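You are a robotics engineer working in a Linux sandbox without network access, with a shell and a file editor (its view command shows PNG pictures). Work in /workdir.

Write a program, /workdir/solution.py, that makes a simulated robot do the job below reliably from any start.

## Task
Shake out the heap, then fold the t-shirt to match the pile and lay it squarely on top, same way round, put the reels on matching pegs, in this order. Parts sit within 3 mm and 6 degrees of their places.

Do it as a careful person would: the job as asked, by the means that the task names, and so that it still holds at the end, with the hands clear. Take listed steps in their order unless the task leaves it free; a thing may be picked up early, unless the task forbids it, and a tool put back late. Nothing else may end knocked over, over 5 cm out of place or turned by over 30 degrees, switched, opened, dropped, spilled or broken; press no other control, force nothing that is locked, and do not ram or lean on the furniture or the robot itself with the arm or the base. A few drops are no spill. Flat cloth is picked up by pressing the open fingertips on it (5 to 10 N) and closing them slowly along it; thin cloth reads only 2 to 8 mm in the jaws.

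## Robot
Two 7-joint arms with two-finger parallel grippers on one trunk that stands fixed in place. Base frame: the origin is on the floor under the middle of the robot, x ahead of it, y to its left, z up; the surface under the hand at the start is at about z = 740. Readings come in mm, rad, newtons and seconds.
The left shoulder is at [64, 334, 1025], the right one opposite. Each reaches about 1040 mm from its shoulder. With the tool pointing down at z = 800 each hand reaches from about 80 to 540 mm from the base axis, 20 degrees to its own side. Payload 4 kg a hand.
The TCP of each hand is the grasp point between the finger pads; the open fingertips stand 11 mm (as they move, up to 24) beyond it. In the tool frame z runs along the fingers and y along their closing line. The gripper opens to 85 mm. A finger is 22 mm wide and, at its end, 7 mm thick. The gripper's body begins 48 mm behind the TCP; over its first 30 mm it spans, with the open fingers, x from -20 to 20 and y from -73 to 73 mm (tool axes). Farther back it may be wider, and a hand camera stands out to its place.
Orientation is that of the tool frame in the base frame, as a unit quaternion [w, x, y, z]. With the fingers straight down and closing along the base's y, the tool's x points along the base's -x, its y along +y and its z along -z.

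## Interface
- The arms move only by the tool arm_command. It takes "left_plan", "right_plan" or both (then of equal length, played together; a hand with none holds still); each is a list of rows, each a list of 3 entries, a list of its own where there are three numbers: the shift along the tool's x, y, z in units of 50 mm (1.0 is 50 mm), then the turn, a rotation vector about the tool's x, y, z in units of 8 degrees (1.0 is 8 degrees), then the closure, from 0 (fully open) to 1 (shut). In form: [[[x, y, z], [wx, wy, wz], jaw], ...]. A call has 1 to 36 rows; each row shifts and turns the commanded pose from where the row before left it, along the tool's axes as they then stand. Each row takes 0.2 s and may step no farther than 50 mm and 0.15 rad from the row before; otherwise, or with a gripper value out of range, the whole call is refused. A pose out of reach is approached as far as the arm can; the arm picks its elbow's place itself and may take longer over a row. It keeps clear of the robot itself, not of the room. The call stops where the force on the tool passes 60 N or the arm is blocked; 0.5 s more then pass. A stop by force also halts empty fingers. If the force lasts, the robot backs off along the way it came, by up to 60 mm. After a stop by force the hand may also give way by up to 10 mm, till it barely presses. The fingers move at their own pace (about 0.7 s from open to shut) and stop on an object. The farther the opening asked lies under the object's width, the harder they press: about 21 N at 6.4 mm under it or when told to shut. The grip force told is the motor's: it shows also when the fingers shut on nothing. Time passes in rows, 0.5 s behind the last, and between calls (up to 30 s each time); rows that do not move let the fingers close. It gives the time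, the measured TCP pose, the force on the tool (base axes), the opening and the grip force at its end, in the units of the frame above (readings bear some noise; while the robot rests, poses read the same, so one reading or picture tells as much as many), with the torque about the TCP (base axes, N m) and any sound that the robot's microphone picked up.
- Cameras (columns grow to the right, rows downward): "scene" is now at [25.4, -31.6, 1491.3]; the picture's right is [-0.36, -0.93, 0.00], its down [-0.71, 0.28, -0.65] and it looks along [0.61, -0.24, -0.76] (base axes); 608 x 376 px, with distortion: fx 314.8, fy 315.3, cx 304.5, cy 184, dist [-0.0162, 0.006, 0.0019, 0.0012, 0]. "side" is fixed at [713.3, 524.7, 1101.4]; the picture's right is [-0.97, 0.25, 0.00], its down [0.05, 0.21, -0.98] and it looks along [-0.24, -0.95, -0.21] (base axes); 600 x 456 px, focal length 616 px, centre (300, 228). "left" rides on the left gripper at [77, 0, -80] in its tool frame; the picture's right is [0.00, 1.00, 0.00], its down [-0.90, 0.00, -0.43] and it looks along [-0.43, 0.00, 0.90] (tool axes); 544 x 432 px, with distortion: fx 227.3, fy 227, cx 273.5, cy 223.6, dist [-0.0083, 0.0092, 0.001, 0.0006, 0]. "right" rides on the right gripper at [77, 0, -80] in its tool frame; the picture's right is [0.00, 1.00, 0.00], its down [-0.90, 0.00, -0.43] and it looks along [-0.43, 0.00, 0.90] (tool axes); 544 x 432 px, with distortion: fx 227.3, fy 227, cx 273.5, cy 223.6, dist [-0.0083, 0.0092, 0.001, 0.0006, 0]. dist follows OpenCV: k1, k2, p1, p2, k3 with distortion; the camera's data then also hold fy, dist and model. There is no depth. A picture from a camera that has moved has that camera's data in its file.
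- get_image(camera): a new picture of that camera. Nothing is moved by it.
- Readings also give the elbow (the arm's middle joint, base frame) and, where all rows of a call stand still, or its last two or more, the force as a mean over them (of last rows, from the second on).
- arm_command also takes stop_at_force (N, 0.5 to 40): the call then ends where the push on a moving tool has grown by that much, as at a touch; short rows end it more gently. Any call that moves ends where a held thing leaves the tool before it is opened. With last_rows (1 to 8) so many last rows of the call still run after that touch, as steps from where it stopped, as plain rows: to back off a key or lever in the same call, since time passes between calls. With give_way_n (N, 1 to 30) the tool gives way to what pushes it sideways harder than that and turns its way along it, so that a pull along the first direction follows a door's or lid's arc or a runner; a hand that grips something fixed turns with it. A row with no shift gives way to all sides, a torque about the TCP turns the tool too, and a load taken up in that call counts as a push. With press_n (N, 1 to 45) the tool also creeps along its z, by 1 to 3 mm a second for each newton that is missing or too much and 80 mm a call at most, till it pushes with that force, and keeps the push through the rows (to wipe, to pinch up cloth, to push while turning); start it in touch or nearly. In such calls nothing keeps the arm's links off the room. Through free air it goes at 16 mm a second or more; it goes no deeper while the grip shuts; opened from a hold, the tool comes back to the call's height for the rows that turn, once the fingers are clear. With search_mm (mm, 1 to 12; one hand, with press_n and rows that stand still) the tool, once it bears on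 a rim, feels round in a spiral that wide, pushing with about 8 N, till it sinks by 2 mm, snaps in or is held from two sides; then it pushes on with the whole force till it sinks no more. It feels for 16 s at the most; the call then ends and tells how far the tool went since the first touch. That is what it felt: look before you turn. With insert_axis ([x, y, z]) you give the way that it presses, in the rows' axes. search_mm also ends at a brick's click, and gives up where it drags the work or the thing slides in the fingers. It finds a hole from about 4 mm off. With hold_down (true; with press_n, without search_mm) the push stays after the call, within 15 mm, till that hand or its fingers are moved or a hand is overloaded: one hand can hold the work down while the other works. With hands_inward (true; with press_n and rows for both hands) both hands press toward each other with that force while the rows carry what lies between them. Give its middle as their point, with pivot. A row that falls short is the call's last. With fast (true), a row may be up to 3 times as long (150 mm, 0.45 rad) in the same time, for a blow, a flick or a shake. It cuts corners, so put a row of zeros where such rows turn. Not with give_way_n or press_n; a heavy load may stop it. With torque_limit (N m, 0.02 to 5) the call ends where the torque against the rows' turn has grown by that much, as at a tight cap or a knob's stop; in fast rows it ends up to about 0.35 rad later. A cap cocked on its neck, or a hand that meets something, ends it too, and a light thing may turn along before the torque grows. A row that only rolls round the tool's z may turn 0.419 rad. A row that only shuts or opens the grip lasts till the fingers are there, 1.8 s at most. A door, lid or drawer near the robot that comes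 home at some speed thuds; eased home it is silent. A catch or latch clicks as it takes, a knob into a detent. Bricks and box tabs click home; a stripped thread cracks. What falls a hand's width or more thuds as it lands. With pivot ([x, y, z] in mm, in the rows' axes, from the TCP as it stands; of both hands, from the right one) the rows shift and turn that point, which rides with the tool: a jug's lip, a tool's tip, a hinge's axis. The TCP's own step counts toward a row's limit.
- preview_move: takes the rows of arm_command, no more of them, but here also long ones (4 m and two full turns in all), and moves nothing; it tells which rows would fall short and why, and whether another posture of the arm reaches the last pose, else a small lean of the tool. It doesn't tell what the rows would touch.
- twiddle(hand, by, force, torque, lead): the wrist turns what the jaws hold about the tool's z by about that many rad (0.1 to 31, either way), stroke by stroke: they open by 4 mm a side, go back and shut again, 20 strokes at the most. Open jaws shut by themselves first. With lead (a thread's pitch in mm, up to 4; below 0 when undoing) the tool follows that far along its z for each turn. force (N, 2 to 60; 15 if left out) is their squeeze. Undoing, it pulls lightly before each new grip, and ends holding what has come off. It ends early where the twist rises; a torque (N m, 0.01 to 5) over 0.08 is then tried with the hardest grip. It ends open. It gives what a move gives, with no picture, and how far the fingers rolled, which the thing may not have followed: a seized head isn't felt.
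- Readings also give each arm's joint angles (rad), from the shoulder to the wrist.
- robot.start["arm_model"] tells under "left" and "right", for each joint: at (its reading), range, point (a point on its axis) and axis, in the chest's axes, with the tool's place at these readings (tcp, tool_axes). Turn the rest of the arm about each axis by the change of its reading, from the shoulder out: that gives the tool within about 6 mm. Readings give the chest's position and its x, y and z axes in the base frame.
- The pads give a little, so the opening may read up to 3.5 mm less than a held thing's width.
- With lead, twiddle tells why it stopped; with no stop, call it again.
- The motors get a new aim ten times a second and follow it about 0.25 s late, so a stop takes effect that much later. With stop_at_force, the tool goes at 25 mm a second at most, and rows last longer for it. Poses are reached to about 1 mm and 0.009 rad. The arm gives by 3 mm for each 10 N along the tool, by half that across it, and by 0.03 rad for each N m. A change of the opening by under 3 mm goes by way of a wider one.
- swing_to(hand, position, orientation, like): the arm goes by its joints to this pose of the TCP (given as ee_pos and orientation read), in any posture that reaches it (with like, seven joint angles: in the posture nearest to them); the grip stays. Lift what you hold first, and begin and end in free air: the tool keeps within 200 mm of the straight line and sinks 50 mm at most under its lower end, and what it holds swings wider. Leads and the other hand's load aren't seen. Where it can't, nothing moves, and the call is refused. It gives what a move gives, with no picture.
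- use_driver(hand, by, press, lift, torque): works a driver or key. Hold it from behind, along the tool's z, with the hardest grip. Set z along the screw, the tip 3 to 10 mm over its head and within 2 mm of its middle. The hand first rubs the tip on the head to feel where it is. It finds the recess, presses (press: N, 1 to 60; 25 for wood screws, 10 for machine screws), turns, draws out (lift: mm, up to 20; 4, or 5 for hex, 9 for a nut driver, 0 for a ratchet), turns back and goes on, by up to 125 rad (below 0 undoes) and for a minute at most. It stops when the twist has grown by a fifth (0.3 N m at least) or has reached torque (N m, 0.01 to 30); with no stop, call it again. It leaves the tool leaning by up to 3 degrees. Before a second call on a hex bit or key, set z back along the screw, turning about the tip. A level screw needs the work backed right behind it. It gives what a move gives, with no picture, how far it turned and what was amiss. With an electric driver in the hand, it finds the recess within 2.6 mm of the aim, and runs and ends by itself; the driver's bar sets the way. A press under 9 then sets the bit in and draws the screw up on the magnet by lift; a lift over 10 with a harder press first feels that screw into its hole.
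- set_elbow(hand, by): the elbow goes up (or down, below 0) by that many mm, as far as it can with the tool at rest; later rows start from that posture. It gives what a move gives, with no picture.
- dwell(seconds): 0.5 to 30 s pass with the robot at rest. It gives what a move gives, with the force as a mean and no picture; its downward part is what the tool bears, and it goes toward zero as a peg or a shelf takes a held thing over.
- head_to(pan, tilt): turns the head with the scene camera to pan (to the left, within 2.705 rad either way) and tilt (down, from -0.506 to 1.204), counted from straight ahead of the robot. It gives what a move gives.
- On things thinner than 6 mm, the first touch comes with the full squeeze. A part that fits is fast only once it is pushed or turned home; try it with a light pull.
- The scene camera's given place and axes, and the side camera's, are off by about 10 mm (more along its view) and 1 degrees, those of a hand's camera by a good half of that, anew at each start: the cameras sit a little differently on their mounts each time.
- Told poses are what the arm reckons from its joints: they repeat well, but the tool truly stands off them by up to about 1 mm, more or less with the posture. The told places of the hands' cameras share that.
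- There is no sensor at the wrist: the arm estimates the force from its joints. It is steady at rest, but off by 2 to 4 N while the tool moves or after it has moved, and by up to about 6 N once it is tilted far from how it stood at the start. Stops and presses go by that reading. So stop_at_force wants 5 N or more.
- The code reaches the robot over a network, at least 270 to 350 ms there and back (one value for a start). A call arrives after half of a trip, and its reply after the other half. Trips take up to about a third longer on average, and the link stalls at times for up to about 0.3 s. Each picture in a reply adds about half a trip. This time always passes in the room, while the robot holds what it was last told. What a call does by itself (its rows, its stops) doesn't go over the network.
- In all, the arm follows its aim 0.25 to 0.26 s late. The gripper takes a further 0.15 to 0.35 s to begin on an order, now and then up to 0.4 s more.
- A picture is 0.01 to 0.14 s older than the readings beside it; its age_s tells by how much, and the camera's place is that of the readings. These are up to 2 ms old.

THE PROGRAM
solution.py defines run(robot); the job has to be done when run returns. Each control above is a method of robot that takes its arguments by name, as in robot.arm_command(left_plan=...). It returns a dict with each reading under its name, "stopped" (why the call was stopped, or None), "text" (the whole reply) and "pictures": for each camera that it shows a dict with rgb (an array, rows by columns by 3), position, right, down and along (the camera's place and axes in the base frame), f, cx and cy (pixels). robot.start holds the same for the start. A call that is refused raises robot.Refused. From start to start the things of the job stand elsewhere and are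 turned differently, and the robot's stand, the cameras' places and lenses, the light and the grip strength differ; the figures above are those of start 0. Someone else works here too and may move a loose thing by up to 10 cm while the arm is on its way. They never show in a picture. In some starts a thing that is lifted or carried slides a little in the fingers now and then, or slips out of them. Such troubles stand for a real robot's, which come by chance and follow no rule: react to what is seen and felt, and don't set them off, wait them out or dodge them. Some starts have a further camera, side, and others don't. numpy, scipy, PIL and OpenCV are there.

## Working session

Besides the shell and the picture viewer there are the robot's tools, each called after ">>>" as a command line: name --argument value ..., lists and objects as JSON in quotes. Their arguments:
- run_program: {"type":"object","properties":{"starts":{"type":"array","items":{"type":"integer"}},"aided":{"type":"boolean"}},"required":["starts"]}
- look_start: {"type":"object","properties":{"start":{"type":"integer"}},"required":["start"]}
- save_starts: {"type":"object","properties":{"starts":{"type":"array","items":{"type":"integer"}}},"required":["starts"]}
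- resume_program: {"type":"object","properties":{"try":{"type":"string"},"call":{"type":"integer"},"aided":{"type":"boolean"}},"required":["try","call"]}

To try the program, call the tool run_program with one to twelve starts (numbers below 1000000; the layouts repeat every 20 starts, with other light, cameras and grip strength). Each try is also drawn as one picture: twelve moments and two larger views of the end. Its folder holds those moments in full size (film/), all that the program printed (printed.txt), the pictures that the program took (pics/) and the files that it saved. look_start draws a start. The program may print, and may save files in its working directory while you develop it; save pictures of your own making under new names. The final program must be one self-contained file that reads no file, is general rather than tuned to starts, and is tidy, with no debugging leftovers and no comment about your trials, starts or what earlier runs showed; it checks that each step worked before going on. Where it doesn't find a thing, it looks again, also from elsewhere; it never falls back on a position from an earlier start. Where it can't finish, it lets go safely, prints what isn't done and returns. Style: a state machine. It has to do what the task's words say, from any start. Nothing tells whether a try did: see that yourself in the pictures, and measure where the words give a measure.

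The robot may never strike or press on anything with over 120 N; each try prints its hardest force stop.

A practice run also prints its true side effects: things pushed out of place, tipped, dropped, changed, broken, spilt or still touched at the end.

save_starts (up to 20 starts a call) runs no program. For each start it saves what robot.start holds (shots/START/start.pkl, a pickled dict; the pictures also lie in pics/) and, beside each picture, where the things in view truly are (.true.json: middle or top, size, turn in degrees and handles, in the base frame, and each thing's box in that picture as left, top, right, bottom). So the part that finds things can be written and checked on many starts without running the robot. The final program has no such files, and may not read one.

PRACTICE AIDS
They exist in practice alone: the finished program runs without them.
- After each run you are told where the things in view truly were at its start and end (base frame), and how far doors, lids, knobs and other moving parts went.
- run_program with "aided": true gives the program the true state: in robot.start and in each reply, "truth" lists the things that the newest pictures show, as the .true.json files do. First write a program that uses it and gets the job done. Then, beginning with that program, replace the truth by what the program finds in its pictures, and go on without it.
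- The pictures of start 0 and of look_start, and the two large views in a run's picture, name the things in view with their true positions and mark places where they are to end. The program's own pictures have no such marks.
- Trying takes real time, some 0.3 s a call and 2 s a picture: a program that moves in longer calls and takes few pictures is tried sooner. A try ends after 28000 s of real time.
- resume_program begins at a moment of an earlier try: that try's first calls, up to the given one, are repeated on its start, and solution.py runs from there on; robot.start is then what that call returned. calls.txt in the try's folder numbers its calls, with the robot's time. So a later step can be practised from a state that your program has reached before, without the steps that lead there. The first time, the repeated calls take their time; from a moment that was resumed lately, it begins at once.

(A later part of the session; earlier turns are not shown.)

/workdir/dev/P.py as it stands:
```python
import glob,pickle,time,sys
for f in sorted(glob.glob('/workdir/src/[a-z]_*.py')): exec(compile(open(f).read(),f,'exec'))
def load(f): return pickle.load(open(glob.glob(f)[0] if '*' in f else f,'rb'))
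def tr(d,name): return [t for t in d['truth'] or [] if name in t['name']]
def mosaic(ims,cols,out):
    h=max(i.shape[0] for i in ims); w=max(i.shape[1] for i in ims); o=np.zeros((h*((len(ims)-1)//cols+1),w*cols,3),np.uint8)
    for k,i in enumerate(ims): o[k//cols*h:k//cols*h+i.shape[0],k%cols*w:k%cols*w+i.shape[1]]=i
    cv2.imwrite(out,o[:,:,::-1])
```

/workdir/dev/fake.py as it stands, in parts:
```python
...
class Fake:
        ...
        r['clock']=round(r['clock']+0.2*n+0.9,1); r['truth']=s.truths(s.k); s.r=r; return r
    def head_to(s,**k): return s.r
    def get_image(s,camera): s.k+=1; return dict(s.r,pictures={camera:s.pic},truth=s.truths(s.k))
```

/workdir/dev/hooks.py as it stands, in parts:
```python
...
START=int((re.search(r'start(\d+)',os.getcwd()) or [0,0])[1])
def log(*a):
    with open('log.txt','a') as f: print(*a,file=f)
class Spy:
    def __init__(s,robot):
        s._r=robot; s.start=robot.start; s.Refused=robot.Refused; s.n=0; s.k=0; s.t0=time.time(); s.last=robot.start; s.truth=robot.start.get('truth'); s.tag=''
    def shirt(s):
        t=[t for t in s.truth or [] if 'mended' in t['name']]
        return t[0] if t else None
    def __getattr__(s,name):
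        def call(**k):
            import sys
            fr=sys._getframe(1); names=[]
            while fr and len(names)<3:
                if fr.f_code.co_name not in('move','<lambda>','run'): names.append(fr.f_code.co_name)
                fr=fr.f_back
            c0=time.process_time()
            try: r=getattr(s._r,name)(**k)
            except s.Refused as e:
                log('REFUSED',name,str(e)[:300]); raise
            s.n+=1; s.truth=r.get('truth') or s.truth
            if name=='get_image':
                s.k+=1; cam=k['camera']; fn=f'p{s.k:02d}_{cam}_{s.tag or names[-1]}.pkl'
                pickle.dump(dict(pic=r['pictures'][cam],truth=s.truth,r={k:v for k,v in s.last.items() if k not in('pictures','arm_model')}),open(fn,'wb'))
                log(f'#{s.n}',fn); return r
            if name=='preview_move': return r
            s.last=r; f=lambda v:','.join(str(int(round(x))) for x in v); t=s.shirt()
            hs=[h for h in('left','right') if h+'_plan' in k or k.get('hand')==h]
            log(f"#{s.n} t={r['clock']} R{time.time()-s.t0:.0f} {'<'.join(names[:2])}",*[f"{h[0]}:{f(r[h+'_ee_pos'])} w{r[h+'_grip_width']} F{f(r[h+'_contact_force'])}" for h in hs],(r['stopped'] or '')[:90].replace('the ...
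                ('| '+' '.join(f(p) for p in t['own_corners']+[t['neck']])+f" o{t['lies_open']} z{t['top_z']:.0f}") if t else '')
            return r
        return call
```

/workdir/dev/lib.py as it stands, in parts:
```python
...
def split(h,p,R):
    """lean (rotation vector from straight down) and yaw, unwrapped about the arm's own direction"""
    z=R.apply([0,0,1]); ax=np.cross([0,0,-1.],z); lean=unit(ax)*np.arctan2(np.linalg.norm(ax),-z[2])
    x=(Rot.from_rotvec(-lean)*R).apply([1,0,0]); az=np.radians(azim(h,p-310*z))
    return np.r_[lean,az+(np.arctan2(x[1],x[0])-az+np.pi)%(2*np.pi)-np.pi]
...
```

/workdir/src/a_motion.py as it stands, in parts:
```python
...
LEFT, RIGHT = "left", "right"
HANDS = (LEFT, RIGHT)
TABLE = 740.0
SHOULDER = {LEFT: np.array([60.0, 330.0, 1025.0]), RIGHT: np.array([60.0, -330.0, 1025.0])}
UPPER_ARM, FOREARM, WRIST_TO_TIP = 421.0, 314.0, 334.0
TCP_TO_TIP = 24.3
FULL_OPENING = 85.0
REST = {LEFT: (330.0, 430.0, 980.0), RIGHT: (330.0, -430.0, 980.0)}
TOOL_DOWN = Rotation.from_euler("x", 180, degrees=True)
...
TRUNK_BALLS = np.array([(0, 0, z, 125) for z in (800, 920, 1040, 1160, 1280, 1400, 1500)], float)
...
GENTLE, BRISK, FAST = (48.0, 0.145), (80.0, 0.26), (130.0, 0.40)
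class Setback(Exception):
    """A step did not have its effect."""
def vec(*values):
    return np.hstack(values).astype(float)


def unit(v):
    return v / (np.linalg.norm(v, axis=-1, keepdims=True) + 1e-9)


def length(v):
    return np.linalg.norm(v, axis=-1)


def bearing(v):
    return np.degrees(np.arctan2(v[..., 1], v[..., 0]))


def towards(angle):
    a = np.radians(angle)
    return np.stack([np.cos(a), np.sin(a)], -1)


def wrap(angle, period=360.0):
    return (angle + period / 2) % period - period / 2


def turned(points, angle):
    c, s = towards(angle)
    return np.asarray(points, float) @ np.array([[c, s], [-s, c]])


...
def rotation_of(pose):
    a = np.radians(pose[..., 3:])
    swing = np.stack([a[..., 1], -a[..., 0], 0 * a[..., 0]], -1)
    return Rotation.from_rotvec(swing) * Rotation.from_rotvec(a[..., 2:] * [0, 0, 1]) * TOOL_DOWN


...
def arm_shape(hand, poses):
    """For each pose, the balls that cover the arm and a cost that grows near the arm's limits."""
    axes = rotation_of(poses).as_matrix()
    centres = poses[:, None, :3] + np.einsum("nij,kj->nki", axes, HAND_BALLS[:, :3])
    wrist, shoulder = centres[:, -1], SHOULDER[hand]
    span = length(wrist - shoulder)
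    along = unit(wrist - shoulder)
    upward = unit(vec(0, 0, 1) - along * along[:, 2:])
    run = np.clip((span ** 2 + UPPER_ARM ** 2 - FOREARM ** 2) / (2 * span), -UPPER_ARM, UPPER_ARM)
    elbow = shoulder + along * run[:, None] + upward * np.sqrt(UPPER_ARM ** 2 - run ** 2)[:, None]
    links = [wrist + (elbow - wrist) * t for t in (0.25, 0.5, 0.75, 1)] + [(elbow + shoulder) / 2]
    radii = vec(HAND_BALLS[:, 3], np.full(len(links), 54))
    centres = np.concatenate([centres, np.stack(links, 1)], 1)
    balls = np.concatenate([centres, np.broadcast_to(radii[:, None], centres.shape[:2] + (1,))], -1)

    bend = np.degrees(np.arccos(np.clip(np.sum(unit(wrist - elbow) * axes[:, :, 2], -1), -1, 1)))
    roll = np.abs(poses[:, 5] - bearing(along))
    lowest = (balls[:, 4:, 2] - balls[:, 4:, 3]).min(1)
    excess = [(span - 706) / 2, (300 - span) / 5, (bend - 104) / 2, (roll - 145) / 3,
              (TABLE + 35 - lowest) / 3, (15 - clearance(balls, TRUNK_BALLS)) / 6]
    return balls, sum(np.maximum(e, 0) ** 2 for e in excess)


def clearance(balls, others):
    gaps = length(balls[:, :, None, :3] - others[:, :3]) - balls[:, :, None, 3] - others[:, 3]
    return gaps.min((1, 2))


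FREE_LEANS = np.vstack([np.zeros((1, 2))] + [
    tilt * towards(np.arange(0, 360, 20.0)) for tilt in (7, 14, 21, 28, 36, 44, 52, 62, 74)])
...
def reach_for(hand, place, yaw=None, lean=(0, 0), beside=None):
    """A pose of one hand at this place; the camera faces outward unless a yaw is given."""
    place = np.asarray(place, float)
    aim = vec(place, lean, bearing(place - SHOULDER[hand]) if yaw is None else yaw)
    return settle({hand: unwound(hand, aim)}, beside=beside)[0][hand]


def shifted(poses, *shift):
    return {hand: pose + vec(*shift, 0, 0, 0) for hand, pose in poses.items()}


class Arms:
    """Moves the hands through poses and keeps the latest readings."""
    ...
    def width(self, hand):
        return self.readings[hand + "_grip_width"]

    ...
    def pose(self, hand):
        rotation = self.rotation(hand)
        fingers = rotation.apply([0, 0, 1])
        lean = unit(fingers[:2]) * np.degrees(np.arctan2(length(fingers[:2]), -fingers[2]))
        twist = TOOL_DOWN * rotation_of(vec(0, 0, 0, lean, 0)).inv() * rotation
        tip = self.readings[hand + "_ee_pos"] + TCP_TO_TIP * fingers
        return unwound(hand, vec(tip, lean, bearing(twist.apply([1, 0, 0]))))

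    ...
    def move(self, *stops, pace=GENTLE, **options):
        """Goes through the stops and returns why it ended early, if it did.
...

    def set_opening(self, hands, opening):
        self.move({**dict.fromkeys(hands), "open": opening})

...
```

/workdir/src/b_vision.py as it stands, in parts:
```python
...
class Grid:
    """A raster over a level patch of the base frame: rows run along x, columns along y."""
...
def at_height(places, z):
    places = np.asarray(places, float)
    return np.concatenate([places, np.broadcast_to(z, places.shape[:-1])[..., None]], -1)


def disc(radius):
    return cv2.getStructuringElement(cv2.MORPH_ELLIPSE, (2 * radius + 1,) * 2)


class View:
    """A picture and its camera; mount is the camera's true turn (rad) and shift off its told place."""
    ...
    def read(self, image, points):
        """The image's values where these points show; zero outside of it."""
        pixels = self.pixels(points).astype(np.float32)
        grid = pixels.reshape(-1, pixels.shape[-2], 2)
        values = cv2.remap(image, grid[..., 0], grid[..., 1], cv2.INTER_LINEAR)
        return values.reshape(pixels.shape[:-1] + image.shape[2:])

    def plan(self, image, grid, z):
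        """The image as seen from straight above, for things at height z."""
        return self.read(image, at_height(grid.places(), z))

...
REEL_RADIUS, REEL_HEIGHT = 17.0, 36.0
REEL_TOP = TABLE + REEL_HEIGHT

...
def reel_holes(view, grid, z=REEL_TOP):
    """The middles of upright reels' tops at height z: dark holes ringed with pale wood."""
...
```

View /workdir/v/a.png

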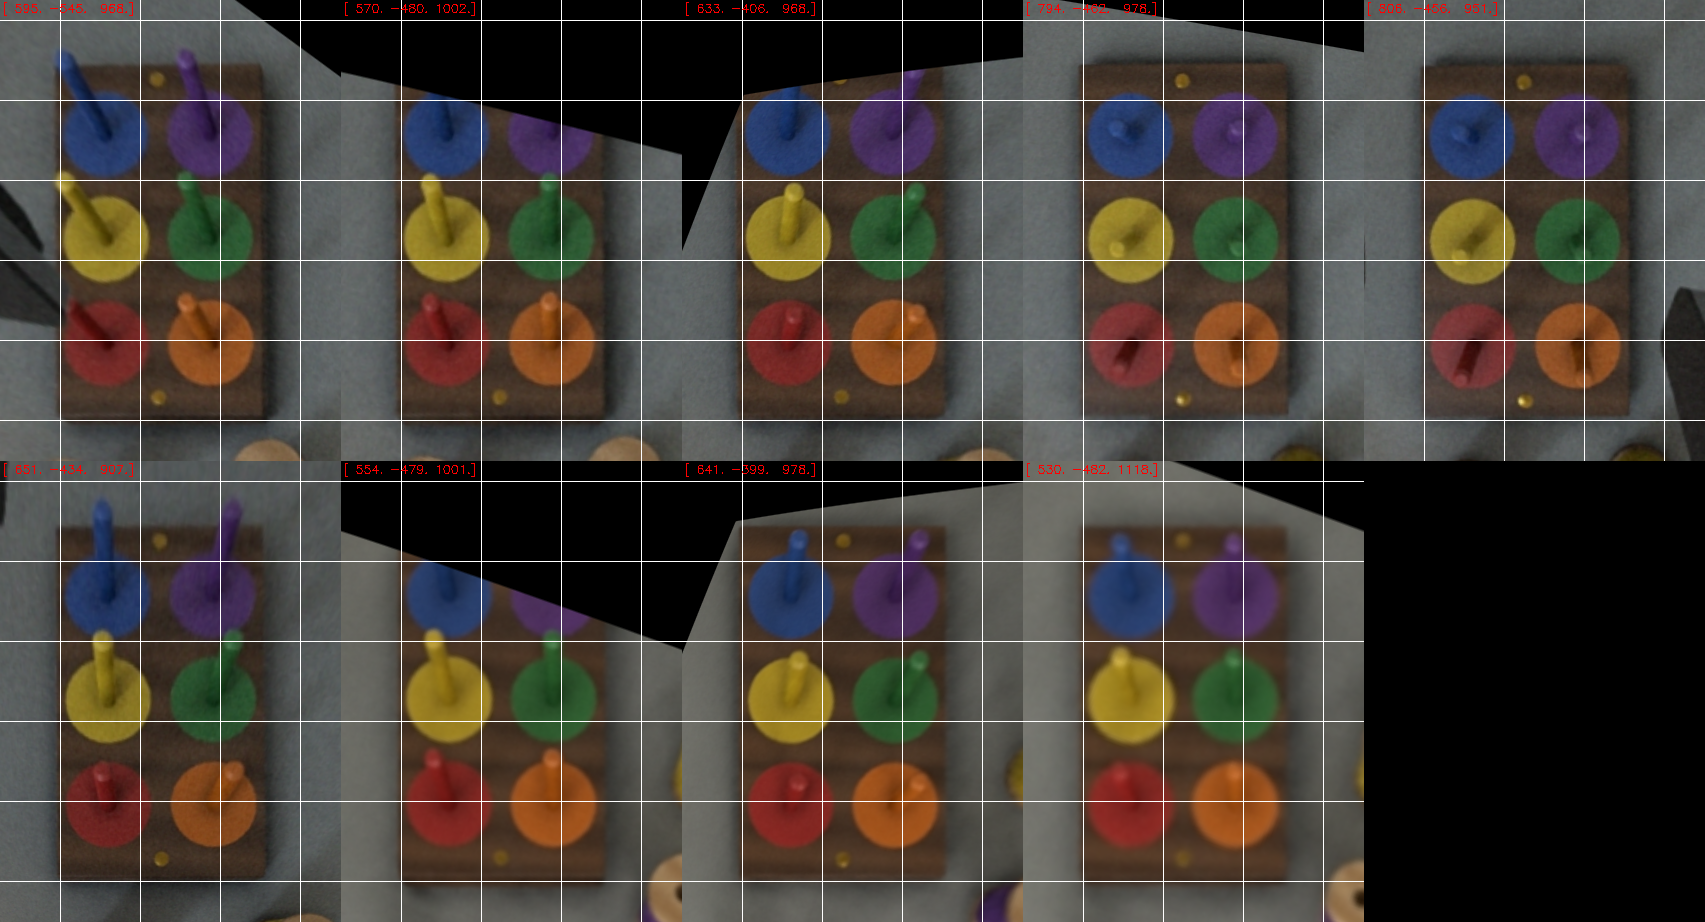

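```bash
cd /workdir; python3 - <<'E'
s=open('src/a_motion.py').read()
s=s.replace('''REST = {LEFT: (330.0, 430.0, 980.0), RIGHT: (330.0, -430.0, 980.0)}''','''REST = {LEFT: (440.0, 470.0, 960.0), RIGHT: (450.0, -450.0, 960.0)}
WALL_Y = -670.0''')
s=s.replace('''    lowest = (balls[:, 4:, 2] - balls[:, 4:, 3]).min(1)
    excess = [(span - 706) / 2, (300 - span) / 5, (bend - 104) / 2, (roll - 145) / 3,
              (TABLE + 35 - lowest) / 3, (15 - clearance(balls, TRUNK_BALLS)) / 6]''','''    elbow_ahead = np.sum((elbow - shoulder)[:, :2] * unit(along[:, :2]), -1)
    lowest, rightmost = ((balls[:, 4:, k] - balls[:, 4:, 3]).min(1) for k in (2, 1))
    excess = [(span - 708) / 2, (320 - span) / 8, (bend - 104) / 2, (roll - 140) / 4, (100 - elbow_ahead) / 25,
              (TABLE + 35 - lowest) / 3, (WALL_Y - rightmost) / 3, (15 - clearance(balls, TRUNK_BALLS)) / 6]''')
s=s.replace('''def clearance(balls''','''def joint_angles(hand, pose):
    """The posture with the elbow up that reaches this pose (rad); the right arm mirrors the left."""
    rotation = rotation_of(pose)
    wrist = pose[:3] - WRIST_TO_TIP * rotation.apply([0, 0, 1]) - SHOULDER[hand]
    elbow = np.arccos(np.clip((wrist @ wrist - UPPER_ARM ** 2 - FOREARM ** 2) / (2 * UPPER_ARM * FOREARM), -1, 1))
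    pan = np.arctan2(wrist[1], wrist[0])
    lift = np.arctan2(length(wrist[:2]), wrist[2]) - np.arctan2(FOREARM * np.sin(elbow),
                                                                UPPER_ARM + FOREARM * np.cos(elbow))
    forearm = Rotation.from_euler("ZY", [pan, lift + elbow])
    twist, bend, roll = (forearm.inv() * rotation * Rotation.from_euler("z", np.pi)).as_euler("ZYZ")
    if abs(twist) > 2.0:
        twist, bend, roll = wrap(twist + np.pi, 2 * np.pi), -bend, wrap(roll + np.pi, 2 * np.pi)
    side = 1 if hand == LEFT else -1
    return [float(q) for q in (-side * pan, lift, 0, elbow, side * twist, bend, side * roll)]


def clearance(balls''')
s=s.replace('''    def set_opening(''','''    def travel(self, hand, pose):
        """Takes a hand through free air to a pose, where the arm then stands with its elbow up."""
        rotation = rotation_of(pose)
        x, y, z, w = rotation.as_quat().tolist()
        tcp = pose[:3] - TCP_TO_TIP * rotation.apply([0, 0, 1])
        try:
            self.readings = self.robot.swing_to(hand=hand, position=tcp.tolist(), orientation=[w, x, y, z],
                                                like=joint_angles(hand, pose))
        except self.robot.Refused:
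            self.move({hand: pose}, pace=BRISK)
        return length(self.pose(hand)[:3] - pose[:3]) < 10

    def rest(self, *hands):
        for hand in hands:
            if length(self.pose(hand)[:3] - REST[hand]) > 20:
                self.travel(hand, reach_for(hand, REST[hand]))

    def set_opening(''')
open('src/a_motion.py','w').write(s)
E
cat >> src/b_vision.py <<'E'


def chroma(colour):
    """Hue and saturation as a vector: red lies along the first axis, grey at the origin."""
    return colour @ np.array([[1, -0.5, -0.5], [0, 0.866, -0.866]]).T / (colour.max(-1, keepdims=True) + 1e-6)


def wool_chroma(view, place, foot=TABLE):
    """The colour of a reel's side, the longer the better this view shows it."""
    offset = view.place[:2] - place
    slant = length(offset) / (view.place[2] - foot)
    around = place + 15 * towards(bearing(offset) + np.linspace(-35, 35, 7))
    values = chroma(view.read(view.colour, np.stack([at_height(around, foot + z) for z in (8, 12, 16, 20)])))
    return np.mean(values * length(values)[..., None] ** 2, (0, 1)) * np.clip((slant - 0.15) / 0.25, 0, 1)


def fit_circle(view, centre, radius, z):
    """Moves a circle onto the sharpest change of colour around it; also gives the share that fits."""
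    spokes, radii = towards(np.arange(0, 360, 7.5)), radius + np.arange(-5, 5.01, 0.25)
    for _ in range(3):
        places = centre + spokes[:, None] * radii[:, None]
        colour = np.sqrt(view.read(view.colour, at_height(places, z)))
        change = length(colour[:, 8:] - colour[:, :-8])
        edge = places[np.arange(len(spokes)), change.argmax(1) + 4]
        fit = least_squares(lambda v: vec(length(edge - v[:2]) - v[2], 0.7 * (v[2] - radius)), vec(centre, radius),
                            loss="cauchy", f_scale=0.6)
        centre = fit.x[:2]
    return centre, np.mean(np.abs(fit.fun) < 1.3)


def peg_discs(view, grid):
    """The coloured discs that the pegs stand on, as rows of x, y and hue."""
    colour = cv2.GaussianBlur(view.plan(view.colour, grid, BOARD_TOP), (0, 0), 1.0 / grid.step)
    root, values = np.sqrt(colour), chroma(colour)
    steps, insides = [], []
    for spoke in towards(np.arange(0, 360, 22.5)):
        inner, outer = (np.round(spoke * (DISC_RADIUS + k) / grid.step).astype(int) for k in (-4, 4))
        steps.append(length(np.roll(root, inner, (0, 1)) - np.roll(root, outer, (0, 1))))
        insides.append(np.roll(values, inner, (0, 1)))
    inside = np.mean(insides, 0)
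    even = np.mean(length(np.array(insides) - inside), 0) < 0.12
    score = np.where(even & (length(inside) > 0.33), np.sort(steps, 0)[3], 0).astype(np.float32)
    peaks = np.argwhere((score > 1.2) & (score == cv2.dilate(score, disc(int(DISC_RADIUS / grid.step)))))
    circles = [(*fit_circle(view, grid.places(cell), DISC_RADIUS, BOARD_TOP), inside[tuple(cell)]) for cell in peaks]
    return np.reshape([vec(centre, bearing(hue)) for centre, share, hue in circles if share > 0.6], (-1, 3))
E
sed -i 's/^REEL_TOP = TABLE + REEL_HEIGHT/REEL_TOP = TABLE + REEL_HEIGHT\nBOARD_TOP, DISC_RADIUS, PEG_HEIGHT = TABLE + 12.5, 21.0, 34.0/' src/b_vision.py
cat > /tmp/t.py <<'E'
import sys; sys.path.insert(0,'/workdir/dev')
from P import *
M=load('dev/mounts.pkl')
d=load('shots/0/start.pkl')
def fk(h,q):
    m=d['arm_model'][h]; R=Rotation.identity(); t=np.zeros(3)
    for a,p,ax,qq in zip(m['at'],m['point'],m['axis'],q):
        r=Rotation.from_rotvec(np.array(ax)*(qq-a)); t=t+R.apply(p-r.apply(p)); R=R*r
    return R.apply(m['tcp'])+t+[0,0,1025],R*Rotation.from_matrix(np.array(m['tool_axes']).T)
for h in HANDS:
  for p in (vec(500,-100,900,10,20,70),vec(400,100,760,-20,0,-70)):
    q=joint_angles(h,p); t,R=fk(h,q); print(h,np.degrees(q).round(),(t+TCP_TO_TIP*R.apply([0,0,1])).round(),np.degrees((R.inv()*rotation_of(p)).magnitude()).round(1))
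for run in M:
    ds=[load(f) for f in sorted(glob.glob(f'runs/{run}/p0[1-7]_right_[cb]*.pkl'))]; vs=[View(d['pic'],M[run]) for d in ds]
    T={t['name'].split()[0]:np.array(t['centre'][:2]) for t in tr(ds[0],'reel')}
    print(run,[(n[0],int(bearing(sum(wool_chroma(v,T[n]) for v in vs[:4])))) for n in ('red','orange','yellow','green','blue','purple')],end=' ')
    t0=time.time(); D=[peg_discs(v,Grid((450,-660),(930,-300),1.5)) for v in vs]; print([len(x) for x in D],round((time.time()-t0)/len(vs),2))
    for x in D[3:]: print('     ',x[np.argsort(x[:,2]%360.1 if 0 else (x[:,2]+30)%360)].round(1).ravel().tolist())
E
python3 /tmp/t.py
```

```text
left [  55.   57.    0.   41.   20.   93. -126.] [ 499. -101.  900.] 0.0
left [ 27.  47.   0.  93. -10.  59.  50.] [400.  99. 760.] 0.0
right [ 17.  23.   0. 108. -27.  37.  73.] [500. -99. 900.] 0.0
right [  43.   59.    0.   64.  -14.   73. -107.] [399. 101. 760.] 0.0
008_start0 [('r', 3), ('o', 22), ('y', 45), ('g', 120), ('b', -135), ('p', -83)] [8, 9, 10, 9] 0.14
      [718.1, -421.9, 1.9, 718.5, -474.0, 23.3, 653.1, -403.4, 25.6, 570.0, -412.7, 27.7, 631.2, -485.4, 32.6, 769.9, -421.8, 47.7, 770.3, -473.8, 122.2, 821.8, -421.6, -135.6, 822.3, -473.5, -84.6]
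008_start1 [('r', 9), ('o', 21), ('y', 46), ('g', 118), ('b', -136), ('p', -88)] [7, 7, 9, 6] 0.12
      [718.5, -423.7, 1.9, 718.1, -476.1, 22.8, 770.4, -424.4, 47.3, 769.9, -476.4, 121.3, 822.3, -425.0, -135.2, 821.9, -477.0, -85.5]
008_start2 [('r', 3), ('o', 23), ('y', 47), ('g', 117), ('b', -137), ('p', -85)] [8, 11, 11, 9] 0.13
      [719.6, -425.2, 1.7, 719.1, -477.2, 23.2, 639.8, -422.9, 25.2, 572.2, -397.7, 27.9, 736.5, -559.0, 31.2, 771.8, -425.6, 47.6, 771.2, -477.4, 122.7, 823.8, -426.2, -136.3, 823.1, -478.1, -85.6]
008_start3 [('r', 4), ('o', 22), ('y', 47), ('g', 120), ('b', -136), ('p', -84)] [8, 9, 10, 9] 0.13
      [718.0, -423.6, 1.8, 625.7, -408.6, 21.1, 718.0, -475.8, 23.6, 540.3, -410.7, 28.1, 749.0, -558.6, 32.7, 770.3, -423.9, 47.9, 770.3, -475.9, 122.6, 822.3, -424.0, -136.0, 822.4, -476.0, -84.8]
008_start4 [('r', 3), ('o', 22), ('y', 45), ('g', 119), ('b', -137), ('p', -86)] [9, 8, 10, 9] 0.13
      [717.2, -422.6, 1.7, 717.6, -474.8, 23.4, 636.9, -410.4, 25.6, 543.2, -398.0, 28.2, 590.3, -481.1, 33.8, 769.0, -422.3, 47.7, 769.5, -474.3, 123.0, 820.9, -422.1, -135.6, 821.6, -473.9, -85.8]
008_start5 [('r', 2), ('o', 21), ('y', 42), ('g', 119), ('b', -137), ('p', -86)] [8, 9, 10, 8] 0.12
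      [718.2, -423.5, 1.9, 718.0, -475.6, 23.4, 648.7, -402.5, 25.7, 590.0, -425.7, 27.9, 770.0, -423.9, 47.7, 770.0, -475.8, 122.8, 821.9, -423.9, -136.1, 821.8, -475.9, -85.0]
008_start6 [('r', 2), ('o', 22), ('y', 47), ('g', 120), ('b', -136), ('p', -80)] [9, 6, 9, 7] 0.11
      [718.8, -427.7, 1.8, 717.6, -479.7, 23.3, 595.5, -404.7, 23.8, 504.6, -399.1, 27.9, 639.0, -522.9, 36.3, 770.7, -428.6, 47.5, 769.7, -480.7, 122.7]
008_start7 [('r', 2), ('o', 22), ('y', 46), ('g', 117), ('b', -136), ('p', -85)] [7, 8, 10, 7] 0.12
      [718.1, -423.5, 1.9, 717.6, -475.7, 24.4, 571.9, -411.2, 27.7, 769.9, -423.8, 48.4, 769.8, -475.8, 122.9, 822.0, -424.3, -136.1, 821.8, -476.3, -85.2]
008_start8 [('r', 2), ('o', 23), ('y', 50), ('g', 113), ('b', -136), ('p', -91)] [9, 6, 8, 6] 0.12
      [719.5, -424.0, 1.3, 719.5, -476.1, 24.7, 771.7, -424.0, 50.2, 771.6, -476.0, 126.9, 823.5, -424.0, -136.0, 823.8, -475.9, -92.3]
008_start9 [('r', 2), ('o', 23), ('y', 46), ('g', 122), ('b', -138), ('p', -84)] [8, 9, 11, 8] 0.13
      [718.7, -423.1, 1.6, 719.1, -475.2, 23.1, 574.9, -417.0, 27.2, 696.2, -540.0, 36.8, 770.7, -422.8, 47.7, 771.3, -474.8, 124.0, 822.7, -422.5, -136.3, 823.3, -474.5, -85.4]
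008_start10 [('r', 2), ('o', 23), ('y', 47), ('g', 124), ('b', -137), ('p', -90)] [8, 6, 8, 8] 0.12
      [718.5, -422.0, 1.2, 719.3, -474.3, 23.9, 586.3, -418.5, 28.1, 612.5, -487.8, 35.1, 770.7, -421.2, 49.4, 771.4, -473.3, 127.0, 822.8, -420.6, -136.2, 823.9, -472.7, -91.0]
008_start11 [('r', 3), ('o', 22), ('y', 47), ('g', 123), ('b', -136), ('p', -86)] [8, 7, 7, 9] 0.14
      [718.8, -424.9, 2.2, 718.4, -477.2, 22.6, 654.8, -398.3, 25.1, 538.3, -391.9, 27.3, 667.2, -535.3, 34.0, 770.7, -425.2, 46.7, 770.4, -477.2, 121.9, 822.8, -425.4, -136.4, 822.2, -477.3, -86.2]
007_start12 [('r', 3), ('o', 22), ('y', 47), ('g', 115), ('b', -136), ('p', -79)] [7, 7, 9, 10, 9, 7, 8] 0.12
      [716.8, -425.4, 1.5, 716.8, -477.2, 24.3, 548.1, -414.4, 27.1, 632.4, -429.3, 27.5, 754.5, -569.1, 30.8, 626.2, -585.1, 32.0, 768.5, -425.5, 48.0, 768.5, -477.2, 123.7, 820.0, -425.5, -136.9, 820.1, -477.1, -85.1]
      [716.5, -424.1, 0.2, 569.9, -414.9, 22.6, 716.6, -475.8, 22.9, 534.8, -407.3, 25.6, 741.1, -560.6, 30.8, 768.1, -424.2, 47.3, 768.2, -475.8, 124.3, 819.6, -424.2, -136.4, 819.7, -475.8, -85.4]
      [718.1, -424.2, -0.2, 718.2, -475.9, 22.9, 741.3, -562.8, 30.9, 769.8, -424.1, 47.2, 769.9, -475.7, 125.0, 821.3, -424.0, -136.4, 821.6, -475.6, -85.5]
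      [715.3, -424.7, 1.5, 715.3, -475.7, 23.9, 760.2, -570.1, 30.2, 741.1, -544.6, 39.0, 766.2, -424.8, 47.5, 766.1, -475.7, 123.0, 817.0, -424.8, -135.9, 817.0, -475.8, -84.6]
007_start15 [('r', 2), ('o', 23), ('y', 49), ('g', 129), ('b', -136), ('p', -87)] [7, 10, 8, 9, 9, 7, 6] 0.12
      [718.6, -423.2, 0.9, 718.8, -475.4, 23.8, 521.8, -414.6, 27.8, 636.8, -419.6, 28.6, 646.6, -521.0, 30.0, 770.9, -422.9, 49.4, 771.2, -475.1, 128.5, 823.4, -422.6, -136.3, 823.5, -474.8, -92.1]
      [718.0, -424.2, -0.5, 718.2, -476.3, 22.5, 617.8, -413.9, 22.9, 504.1, -408.8, 26.9, 510.1, -505.1, 27.1, 770.1, -423.8, 48.1, 770.5, -476.0, 126.2, 822.3, -423.5, -135.8, 822.7, -475.8, -88.7]
      [717.3, -424.5, -0.5, 717.6, -476.6, 22.3, 622.1, -516.5, 28.2, 769.5, -424.2, 47.5, 769.8, -476.4, 125.5, 821.7, -423.8, -136.1, 822.0, -476.1, -87.0]
      [718.1, -424.1, 1.3, 718.4, -476.5, 23.1, 770.3, -423.9, 48.1, 770.6, -476.1, 125.3, 822.3, -423.6, -135.9, 822.8, -476.0, -88.1]
007_start17 [('r', 3), ('o', 22), ('y', 46), ('g', 121), ('b', -136), ('p', -82)] [8, 10, 10, 10, 9, 7, 6] 0.12
      [717.7, -425.0, 1.5, 717.6, -477.1, 23.1, 567.0, -401.3, 29.5, 634.2, -399.8, 29.5, 635.7, -477.2, 31.4, 559.5, -559.6, 32.1, 769.9, -425.3, 47.6, 769.6, -477.3, 124.3, 822.1, -425.7, -136.6, 821.8, -477.8, -87.3]
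      [717.7, -424.2, -1.6, 717.3, -476.2, 21.3, 583.4, -400.4, 22.8, 551.0, -390.3, 25.6, 618.5, -464.9, 30.3, 769.5, -424.5, 46.9, 769.2, -476.4, 125.7, 821.3, -424.8, -136.2, 821.1, -476.6, -87.2]
      [717.3, -423.1, -2.0, 717.0, -475.2, 21.2, 645.1, -465.1, 38.9, 769.3, -423.5, 46.4, 769.0, -475.5, 125.8, 821.3, -423.7, -136.0, 821.0, -475.8, -86.9]
      [717.9, -423.5, 1.2, 717.5, -475.5, 23.0, 769.9, -423.8, 47.6, 769.5, -475.8, 124.6, 821.7, -424.0, -135.8, 821.4, -475.9, -87.6]
007_start19 [('r', 3), ('o', 22), ('y', 46), ('g', 118), ('b', -136), ('p', -80)] [7, 9, 7, 8, 10, 7, 7] 0.12
      [717.6, -424.9, 1.6, 717.6, -476.8, 23.6, 531.0, -409.1, 28.3, 602.7, -407.0, 29.6, 639.3, -497.8, 30.7, 769.7, -424.7, 47.7, 769.8, -476.7, 123.4, 821.7, -476.6, -85.0]
      [717.3, -425.2, -0.1, 609.2, -406.6, 13.4, 581.7, -397.0, 21.5, 717.3, -477.2, 22.0, 510.3, -398.8, 26.5, 617.9, -487.0, 30.9, 769.4, -425.2, 47.1, 769.4, -477.2, 124.3, 821.3, -425.1, -135.7, 821.5, -477.1, -85.7]
      [717.2, -425.3, -0.4, 717.3, -477.4, 21.9, 644.0, -484.0, 37.2, 769.3, -425.3, 47.1, 769.3, -477.3, 124.8, 821.3, -425.1, -135.7, 821.4, -477.2, -85.9]
      [717.7, -424.8, 1.4, 717.8, -477.0, 23.3, 635.8, -493.7, 30.8, 769.7, -424.8, 47.4, 769.9, -477.0, 123.2, 821.7, -424.7, -135.3, 821.9, -476.7, -84.7]
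```

```bash
cd /workdir; python3 - <<'E'
s=open('src/b_vision.py').read()
s=s.replace('''    steps, insides = [], []
''','''    brown = (length(values) > 0.15) & (np.abs(bearing(values) - 22) < 25)
    steps, insides, boards = [], [], []
''')
s=s.replace('''        insides.append(np.roll(values, inner, (0, 1)))
    inside = np.mean(insides, 0)
    even = np.mean(length(np.array(insides) - inside), 0) < 0.12
    score = np.where(even & (length(inside) > 0.33), np.sort(steps, 0)[3], 0).astype(np.float32)''','''        insides.append(np.roll(values, inner, (0, 1)))
        boards.append(np.roll(brown, outer, (0, 1)))
    inside = np.mean(insides, 0)
    even = (np.mean(length(np.array(insides) - inside), 0) < 0.12) & (length(inside) > 0.3)
    score = np.where(even & (np.mean(boards, 0) > 0.7), np.sort(steps, 0)[3], 0).astype(np.float32)''')
open('src/b_vision.py','w').write(s)
s=open('src/a_motion.py').read()
s=s.replace('''def shifted(''','''def vantage(hand, target, distance, yaws=None, lean=(0, 0), beside=None):
    """A pose that points the fingers at the target from this far, so the hand's camera has it in view."""
    outward = bearing(target - SHOULDER[hand])
    yaws = outward + np.arange(-120, 121, 30) if yaws is None else yaws
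    poses = np.array([vec(target, tilt, outward + wrap(yaw - outward))
                      for tilt in np.vstack([lean, FREE_LEANS]) for yaw in yaws])
    poses[:, :3] -= distance * rotation_of(poses).apply([0, 0, 1])
    balls, cost = arm_shape(hand, poses)
    cost += (length(poses[:, 3:5] - lean) / 15) ** 2 + ((poses[:, 5] - outward) / 200) ** 2
    for other, pose in (beside or {}).items():
        cost += (np.maximum(50 - clearance(balls, arm_shape(other, pose[None])[0][0]), 0) / 6) ** 2
    return poses[np.argmin(cost)]


def shifted(''')
open('src/a_motion.py','w').write(s)
E
cat > src/e_reels.py <<'E'


# ---------------------------------------------------------------------------------------------
# Looking with the hands' cameras
# ---------------------------------------------------------------------------------------------

TABLE_GRID = Grid((200, -680), (960, 520), 1.5)
SEARCH_PLACES = [(560, -470), (700, -480), (400, -480), (560, -250), (750, -200), (350, -200), (560, 0)]


class Eyes:
    """Takes pictures; the right hand's camera is calibrated on the reels and does the measuring."""

    def __init__(self, arms):
        self.arms = arms
        self.mounts = {RIGHT: np.zeros(6)}

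    def view(self, camera):
        picture = self.arms.robot.get_image(camera=camera)["pictures"][camera]
        return View(picture, self.mounts.get(camera, np.zeros(6)))

    def look(self, hand, target, distance, **stance):
        other = LEFT if hand == RIGHT else RIGHT
        self.arms.travel(hand, vantage(hand, target, distance, beside=self.arms.poses([other]), **stance))
        if self.arms.opening[hand] < FULL_OPENING:
            self.arms.set_opening([hand], FULL_OPENING)
        return self.view(hand)

    def calibrate(self):
        """Finds the reels, calibrates on them and returns the middle of their group."""
        for place in SEARCH_PLACES:
            holes = reel_holes(self.look(RIGHT, vec(place, REEL_TOP), 220), TABLE_GRID)
            if len(holes) < 3:
                continue
            middle = vec(np.median(holes, 0), REEL_TOP)
            outward = bearing(middle - SHOULDER[RIGHT])
            views = [self.look(RIGHT, middle, distance, yaws=[outward + turn], lean=tilt * towards(outward))
                     for distance, turn, tilt in ((170, -115, 0), (130, 0, 22), (110, 110, 0), (260, 40, 10))]
            sightings = [reel_holes(view, Grid.around(middle, 280, 1.5)) for view in views]
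            if sum(len(holes) >= 3 for holes in sightings) >= 3:
                mount, misfit = calibrate(views, sightings)
                if misfit < 1.0:
                    self.mounts[RIGHT] = mount
                    return middle[:2]
        raise Setback("the reels were not found, so the camera could not be calibrated")


# ---------------------------------------------------------------------------------------------
# Putting reels on pegs
# ---------------------------------------------------------------------------------------------

REEL_OPENING, GRIP_HEIGHT, GRIP_DEPTH = 48.0, 21.0, 12.0
SEATED_TOP = BOARD_TOP + REEL_HEIGHT
CARRY_RISE = BOARD_TOP + REEL_HEIGHT + 10 - TABLE


def reel_pose(place, foot, tilt, yaws):
    """Poses that hold an upright reel standing at this place and height, leaning along the yaw."""
    yaws = np.asarray(yaws, float)[..., None]
    poses = np.concatenate([vec(place, foot + GRIP_HEIGHT) + 0 * yaws, tilt * towards(yaws[..., 0]), yaws], -1)
    poses[..., :3] += GRIP_DEPTH * rotation_of(poses).apply([0, 0, 1])
    return poses


def plan_reel_grip(place, peg, others):
    """The lean and the yaws at both ends that keep the arm in reach and the fingers off other things."""
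    best = None
    for tilt in (0, 8, -8, 15, -15, 19, -19, 24, -24):
        ends = []
        for end in (place, peg):
            yaws = bearing(end - SHOULDER[RIGHT][:2]) + np.arange(-130, 131, 10)
            cost = arm_shape(RIGHT, reel_pose(end, TABLE + CARRY_RISE, tilt, yaws))[1]
            near = others[length(others - end) > 12] - end
            for k, yaw in enumerate(yaws):
                outside = np.maximum(np.abs(turned(near, -yaw)) - (15, REEL_OPENING / 2 + 9), 0)
                cost[k] += (max(REEL_RADIUS + 7 - length(outside).min(initial=99), 0) / 2) ** 2
            ends.append((yaws, cost))
        (picks, pick_cost), (puts, put_cost) = ends
        total = pick_cost[:, None] + put_cost + ((picks[:, None] - puts) / 50) ** 2 + (tilt / 15) ** 2
        i, j = np.unravel_index(np.argmin(total), total.shape)
        if best is None or total[i, j] < best[0]:
            best = total[i, j], tilt, picks[i], puts[j]
    return best[1:]


class ReelWork:
    """Finds pegs and reels and moves one reel at a time, with the right hand."""

    def __init__(self, arms, eyes, middle):
        self.arms, self.eyes, self.middle = arms, eyes, middle
        self.pegs = np.zeros((0, 3))
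        self.reels = np.zeros((0, 3))

    def find_pegs(self):
        for place in [self.middle + (110, 0)] + SEARCH_PLACES:
            rough = peg_discs(self.eyes.look(RIGHT, vec(place, BOARD_TOP), 230), TABLE_GRID)
            if len(rough) < 2:
                continue
            board = vec(rough[:, :2].mean(0), BOARD_TOP)
            outward = bearing(board - SHOULDER[RIGHT])
            found = [peg_discs(self.eyes.look(RIGHT, board, 115, yaws=[outward + turn]), Grid.around(board, 170, 1.5))
                     for turn in (-25, 60)]
            self.pegs = merged(np.vstack(found), 8)
            if len(self.pegs) >= len(rough):
                return
        raise Setback("the pegs were not found")

    def find_reels(self, wanted):
        """Looks for the reels that still stand on the table, from more places while hues are missing."""
        holes, views = np.zeros((0, 2)), []
        stances = [(self.middle, (0, -22)), (self.middle, (24, 0))] + [(p, (10, -10)) for p in SEARCH_PLACES]
        for count, (place, lean) in enumerate(stances):
            views.append(self.eyes.look(RIGHT, vec(place, REEL_TOP), 190, lean=lean))
            holes = np.vstack([holes, reel_holes(views[-1], TABLE_GRID)])
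            places = [p for p in merged(holes, 14) if length(self.pegs[:, :2] - p).min() > 28]
            wool = [sum(wool_chroma(view, p) for view in views) for p in places]
            self.reels = np.reshape([vec(p, bearing(w)) for p, w in zip(places, wool)], (-1, 3))
            if count and all(self.reel_for(peg) is not None for peg in wanted):
                return

    def reel_for(self, peg):
        """The index of the reel whose hue is nearest to this peg's, and nearer to it than to any other."""
        gaps = np.abs(wrap(self.reels[:, None, 2] - self.pegs[:, 2]))
        fitting = [k for k in np.argsort(gaps[:, peg]) if gaps[k].argmin() == peg and gaps[k, peg] < 25]
        return fitting[0] if fitting else None

    def hole_near(self, place, z, reach):
        holes = reel_holes(self.eyes.view(RIGHT), Grid.around(place, 45, 1.0), z)
        holes = holes[length(holes - place) < reach]
        return holes[0] if len(holes) else None

    def pick(self, index, peg):
        """Takes up a reel; returns the pose that would seat it on the peg."""
        arms, place, target = self.arms, self.reels[index, :2], self.pegs[peg, :2]
        tilt, yaw, put_yaw = plan_reel_grip(place, target, np.vstack([self.reels, self.pegs])[:, :2])
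        arms.travel(RIGHT, reel_pose(place, TABLE + 110, tilt, yaw))
        arms.move({RIGHT: reel_pose(place, TABLE + 48, tilt, yaw), "open": REEL_OPENING, "rows": 3})
        place = self.hole_near(place, REEL_TOP, 8)
        if place is None:
            raise Setback("the reel is not where it was")
        if arms.move({RIGHT: reel_pose(place, TABLE + 36, tilt, yaw)}, {RIGHT: reel_pose(place, TABLE, tilt, yaw)},
                     stop_at_force=8):
            raise Setback("the fingers met something beside the reel")
        arms.move({RIGHT: None, "open": 0, "rows": 2})
        if abs(arms.width(RIGHT) - 2 * REEL_RADIUS + 2) > 4:
            raise Setback("the fingers did not close on the reel")
        self.reels = np.delete(self.reels, index, 0)
        self.hover = reel_pose(target, TABLE + CARRY_RISE, tilt, put_yaw)
        if arms.move({RIGHT: reel_pose(place, TABLE + CARRY_RISE, tilt, yaw), "rows": 2}, {RIGHT: self.hover}):
            raise Setback("the reel was lost on the way")

    def put(self, peg):
        arms, target = self.arms, self.pegs[peg, :2]
        hole = self.hole_near(target, REEL_TOP + CARRY_RISE, 15)
        if hole is None:
            raise Setback("the reel does not show in the hand")
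        above = arms.pose(RIGHT) + vec(target - hole, 0, 0, 0, 0)
        seated = above - vec(0, 0, TABLE + CARRY_RISE - BOARD_TOP - 0.5, 0, 0, 0)
        arms.move({RIGHT: above, "rows": 2}, {RIGHT: seated}, stop_at_force=8)
        if arms.pose(RIGHT)[2] > seated[2] + 16:
            down = arms.rotation(RIGHT).inv().apply([0, 0, -1]).tolist()
            arms.move({RIGHT: None, "rows": 3}, press_n=8, search_mm=6, insert_axis=down)
        if arms.pose(RIGHT)[2] > seated[2] + 16:
            raise Setback("the reel did not go onto its peg")
        self.let_go()

    def let_go(self):
        self.arms.set_opening([RIGHT], REEL_OPENING - 4)
        self.arms.move({**shifted(self.arms.poses([RIGHT]), 0, 0, 62), "rows": 3})


def merged(rows, reach):
    """Averages the rows whose first two entries lie within reach of each other."""
    groups = []
    for row in rows:
        group = next((g for g in groups if length(g[0][:2] - row[:2]) < reach), None)
        if group is None:
            groups.append([row])
        else:
            group.append(row)
    return np.reshape([np.median(group, 0) for group in groups], (-1, rows.shape[1]))
E
cat > dev/exp9.py <<'E'
def run(robot):
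    spy=Spy(robot); a=Arms(spy); e=Eyes(a); a.rest(LEFT)
    mid=e.calibrate(); log('mount',e.mounts[RIGHT].round(3)); pickle.dump(e.mounts[RIGHT],open('mount.pkl','wb'))
    w=ReelWork(a,e,mid); w.find_pegs(); log('pegs',w.pegs.round(1).tolist())
    todo=list(np.argsort(-length(w.pegs[:,:2]-SHOULDER[RIGHT][:2]))); w.find_reels(todo); log('reels',w.reels.round(1).tolist()); fails=0
    while todo and fails<4:
        try:
            k=w.reel_for(todo[0])
            if k is None: raise Setback('no reel')
            w.pick(k,todo[0]); log('  held',[ (t['name'][:3],t['centre'],t['tilt']) for t in spy.truth if 'reel' in t['name'] and t['centre'][2]>790]); w.put(todo[0]); todo.pop(0)
        except Setback as x:
            log('SETBACK',x,[(t['name'][:3],t['centre'],t['tilt']) for t in spy.truth if 'reel' in t['name']]); fails+=1; e.view(RIGHT); w.let_go(); w.find_reels(todo)
    for d,ln in ((120,(14,0)),(150,(20,-20))): e.look(RIGHT,vec(w.pegs[:,:2].mean(0),SEATED_TOP),d,lean=ln)
    log('END',[(t['name'][:3],t['centre'],t['tilt']) for t in spy.truth if 'reel' in t['name']]); a.rest(RIGHT)
E
python3 - <<'E'
s=open('/workdir/dev/hooks.py').read()
s=s.replace('''F{f(r[h+'_contact_force'])}" for h in hs]''','''F{f(r[h+'_contact_force'])} e{swivel(h,r):.0f}" for h in hs]''')
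s=s.replace('class Spy:','''def swivel(h,r):
    q=r[h+'_orientation']; w=np.array(r[h+'_ee_pos'])-Rotation.from_quat([*q[1:],q[0]]).apply([0,0,310])-SHOULDER[h]; a=unit(w); up=unit(vec(0,0,1)-a*a[2]); e=np.array(r[h+'_elbow'])-SHOULDER[h]
    return np.degrees(np.arctan2(e@np.cross(up,a),e@up))
class Spy:''')
s=s.replace("t=s.shirt()\n","t=s.shirt() if s.cloth else None\n").replace("class Spy:","class Spy:\n    cloth=True")
s=s.replace("pickle.dump(dict(pic","CALLS.append(None); pickle.dump(dict(pic")
s=s.replace("            if name=='preview_move': return r\n","            if name=='preview_move': return r\n            CALLS.append((name,k,{x:v for x,v in r.items() if x not in('pictures','arm_model')})); pickle.dump(CALLS,open('calls.pk','wb')) if len(CALLS)%10==0 else 0\n")
s=s.replace("def log(","CALLS=[]\ndef log(")
open('/workdir/dev/hooks.py','w').write(s)
s=open('/workdir/dev/fake.py').read()
s=s.replace("    def head_to","""    def swing_to(s,hand,position,orientation,like=None):
        s.r=dict(s.r); s.r[hand+'_ee_pos']=position; s.r[hand+'_orientation']=orientation; return s.r
    def head_to""")
open('/workdir/dev/fake.py','w').write(s)
E
sed -i 's/spy=Spy(robot); a=Arms(spy); e=Eyes/spy=Spy(robot); spy.cloth=False; a=Arms(spy); e=Eyes/' dev/exp9.py
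python3 /tmp/t.py | grep start | cut -c 95-; cat src/[a-z]_*.py dev/hooks.py dev/exp9.py > solution.py; python3 -m pyflakes solution.py 2>/dev/null; python3 - <<'E'
import sys; sys.path.insert(0,'/workdir/dev')
from P import *
t=time.time(); print(plan_reel_grip(vec(500,-420),vec(822,-476),np.array([[560,-420.],[822,-424],[770,-476]])),plan_reel_grip(vec(760,-560),vec(718,-476),np.array([[560,-420.],[822,-424],[770,-476]])),time.time()-t)
for tg,d in (((560,-470,776),220),((770,-450,752),115),((460,-110,740),380)):
    t=time.time(); print(vantage(RIGHT,vec(tg),d,beside={LEFT:reach_for(LEFT,REST[LEFT])}).round(),time.time()-t)
print(reach_for(LEFT,REST[LEFT]),reach_for(RIGHT,REST[RIGHT]))
E
```

```text
0.12
0.1
0.11
0.11
0.12
0.11
0.1
0.11
0.1
0.11
 0.1
 0.1
 6, 6, 6] 0.11
 6, 6, 6] 0.11
 6, 6, 6] 0.11
 6, 6, 6] 0.11
(19, np.float64(-41.56013079421777), np.float64(-40.84647823813701)) (8, np.float64(-28.18904569965131), np.float64(-32.51036684093952)) 0.0362396240234375
[ 560. -470.  996.    0.    0.  -16.] 0.0428013801574707
[ 759. -459.  866.    5.    4.  -10.] 0.04058980941772461
[ 460. -110. 1120.    0.    0.   29.] 0.04059481620788574
[440.         470.         960.           0.           0.
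  20.22485943] [ 450.         -450.          960.            0.            0.
  -17.10272897]
```

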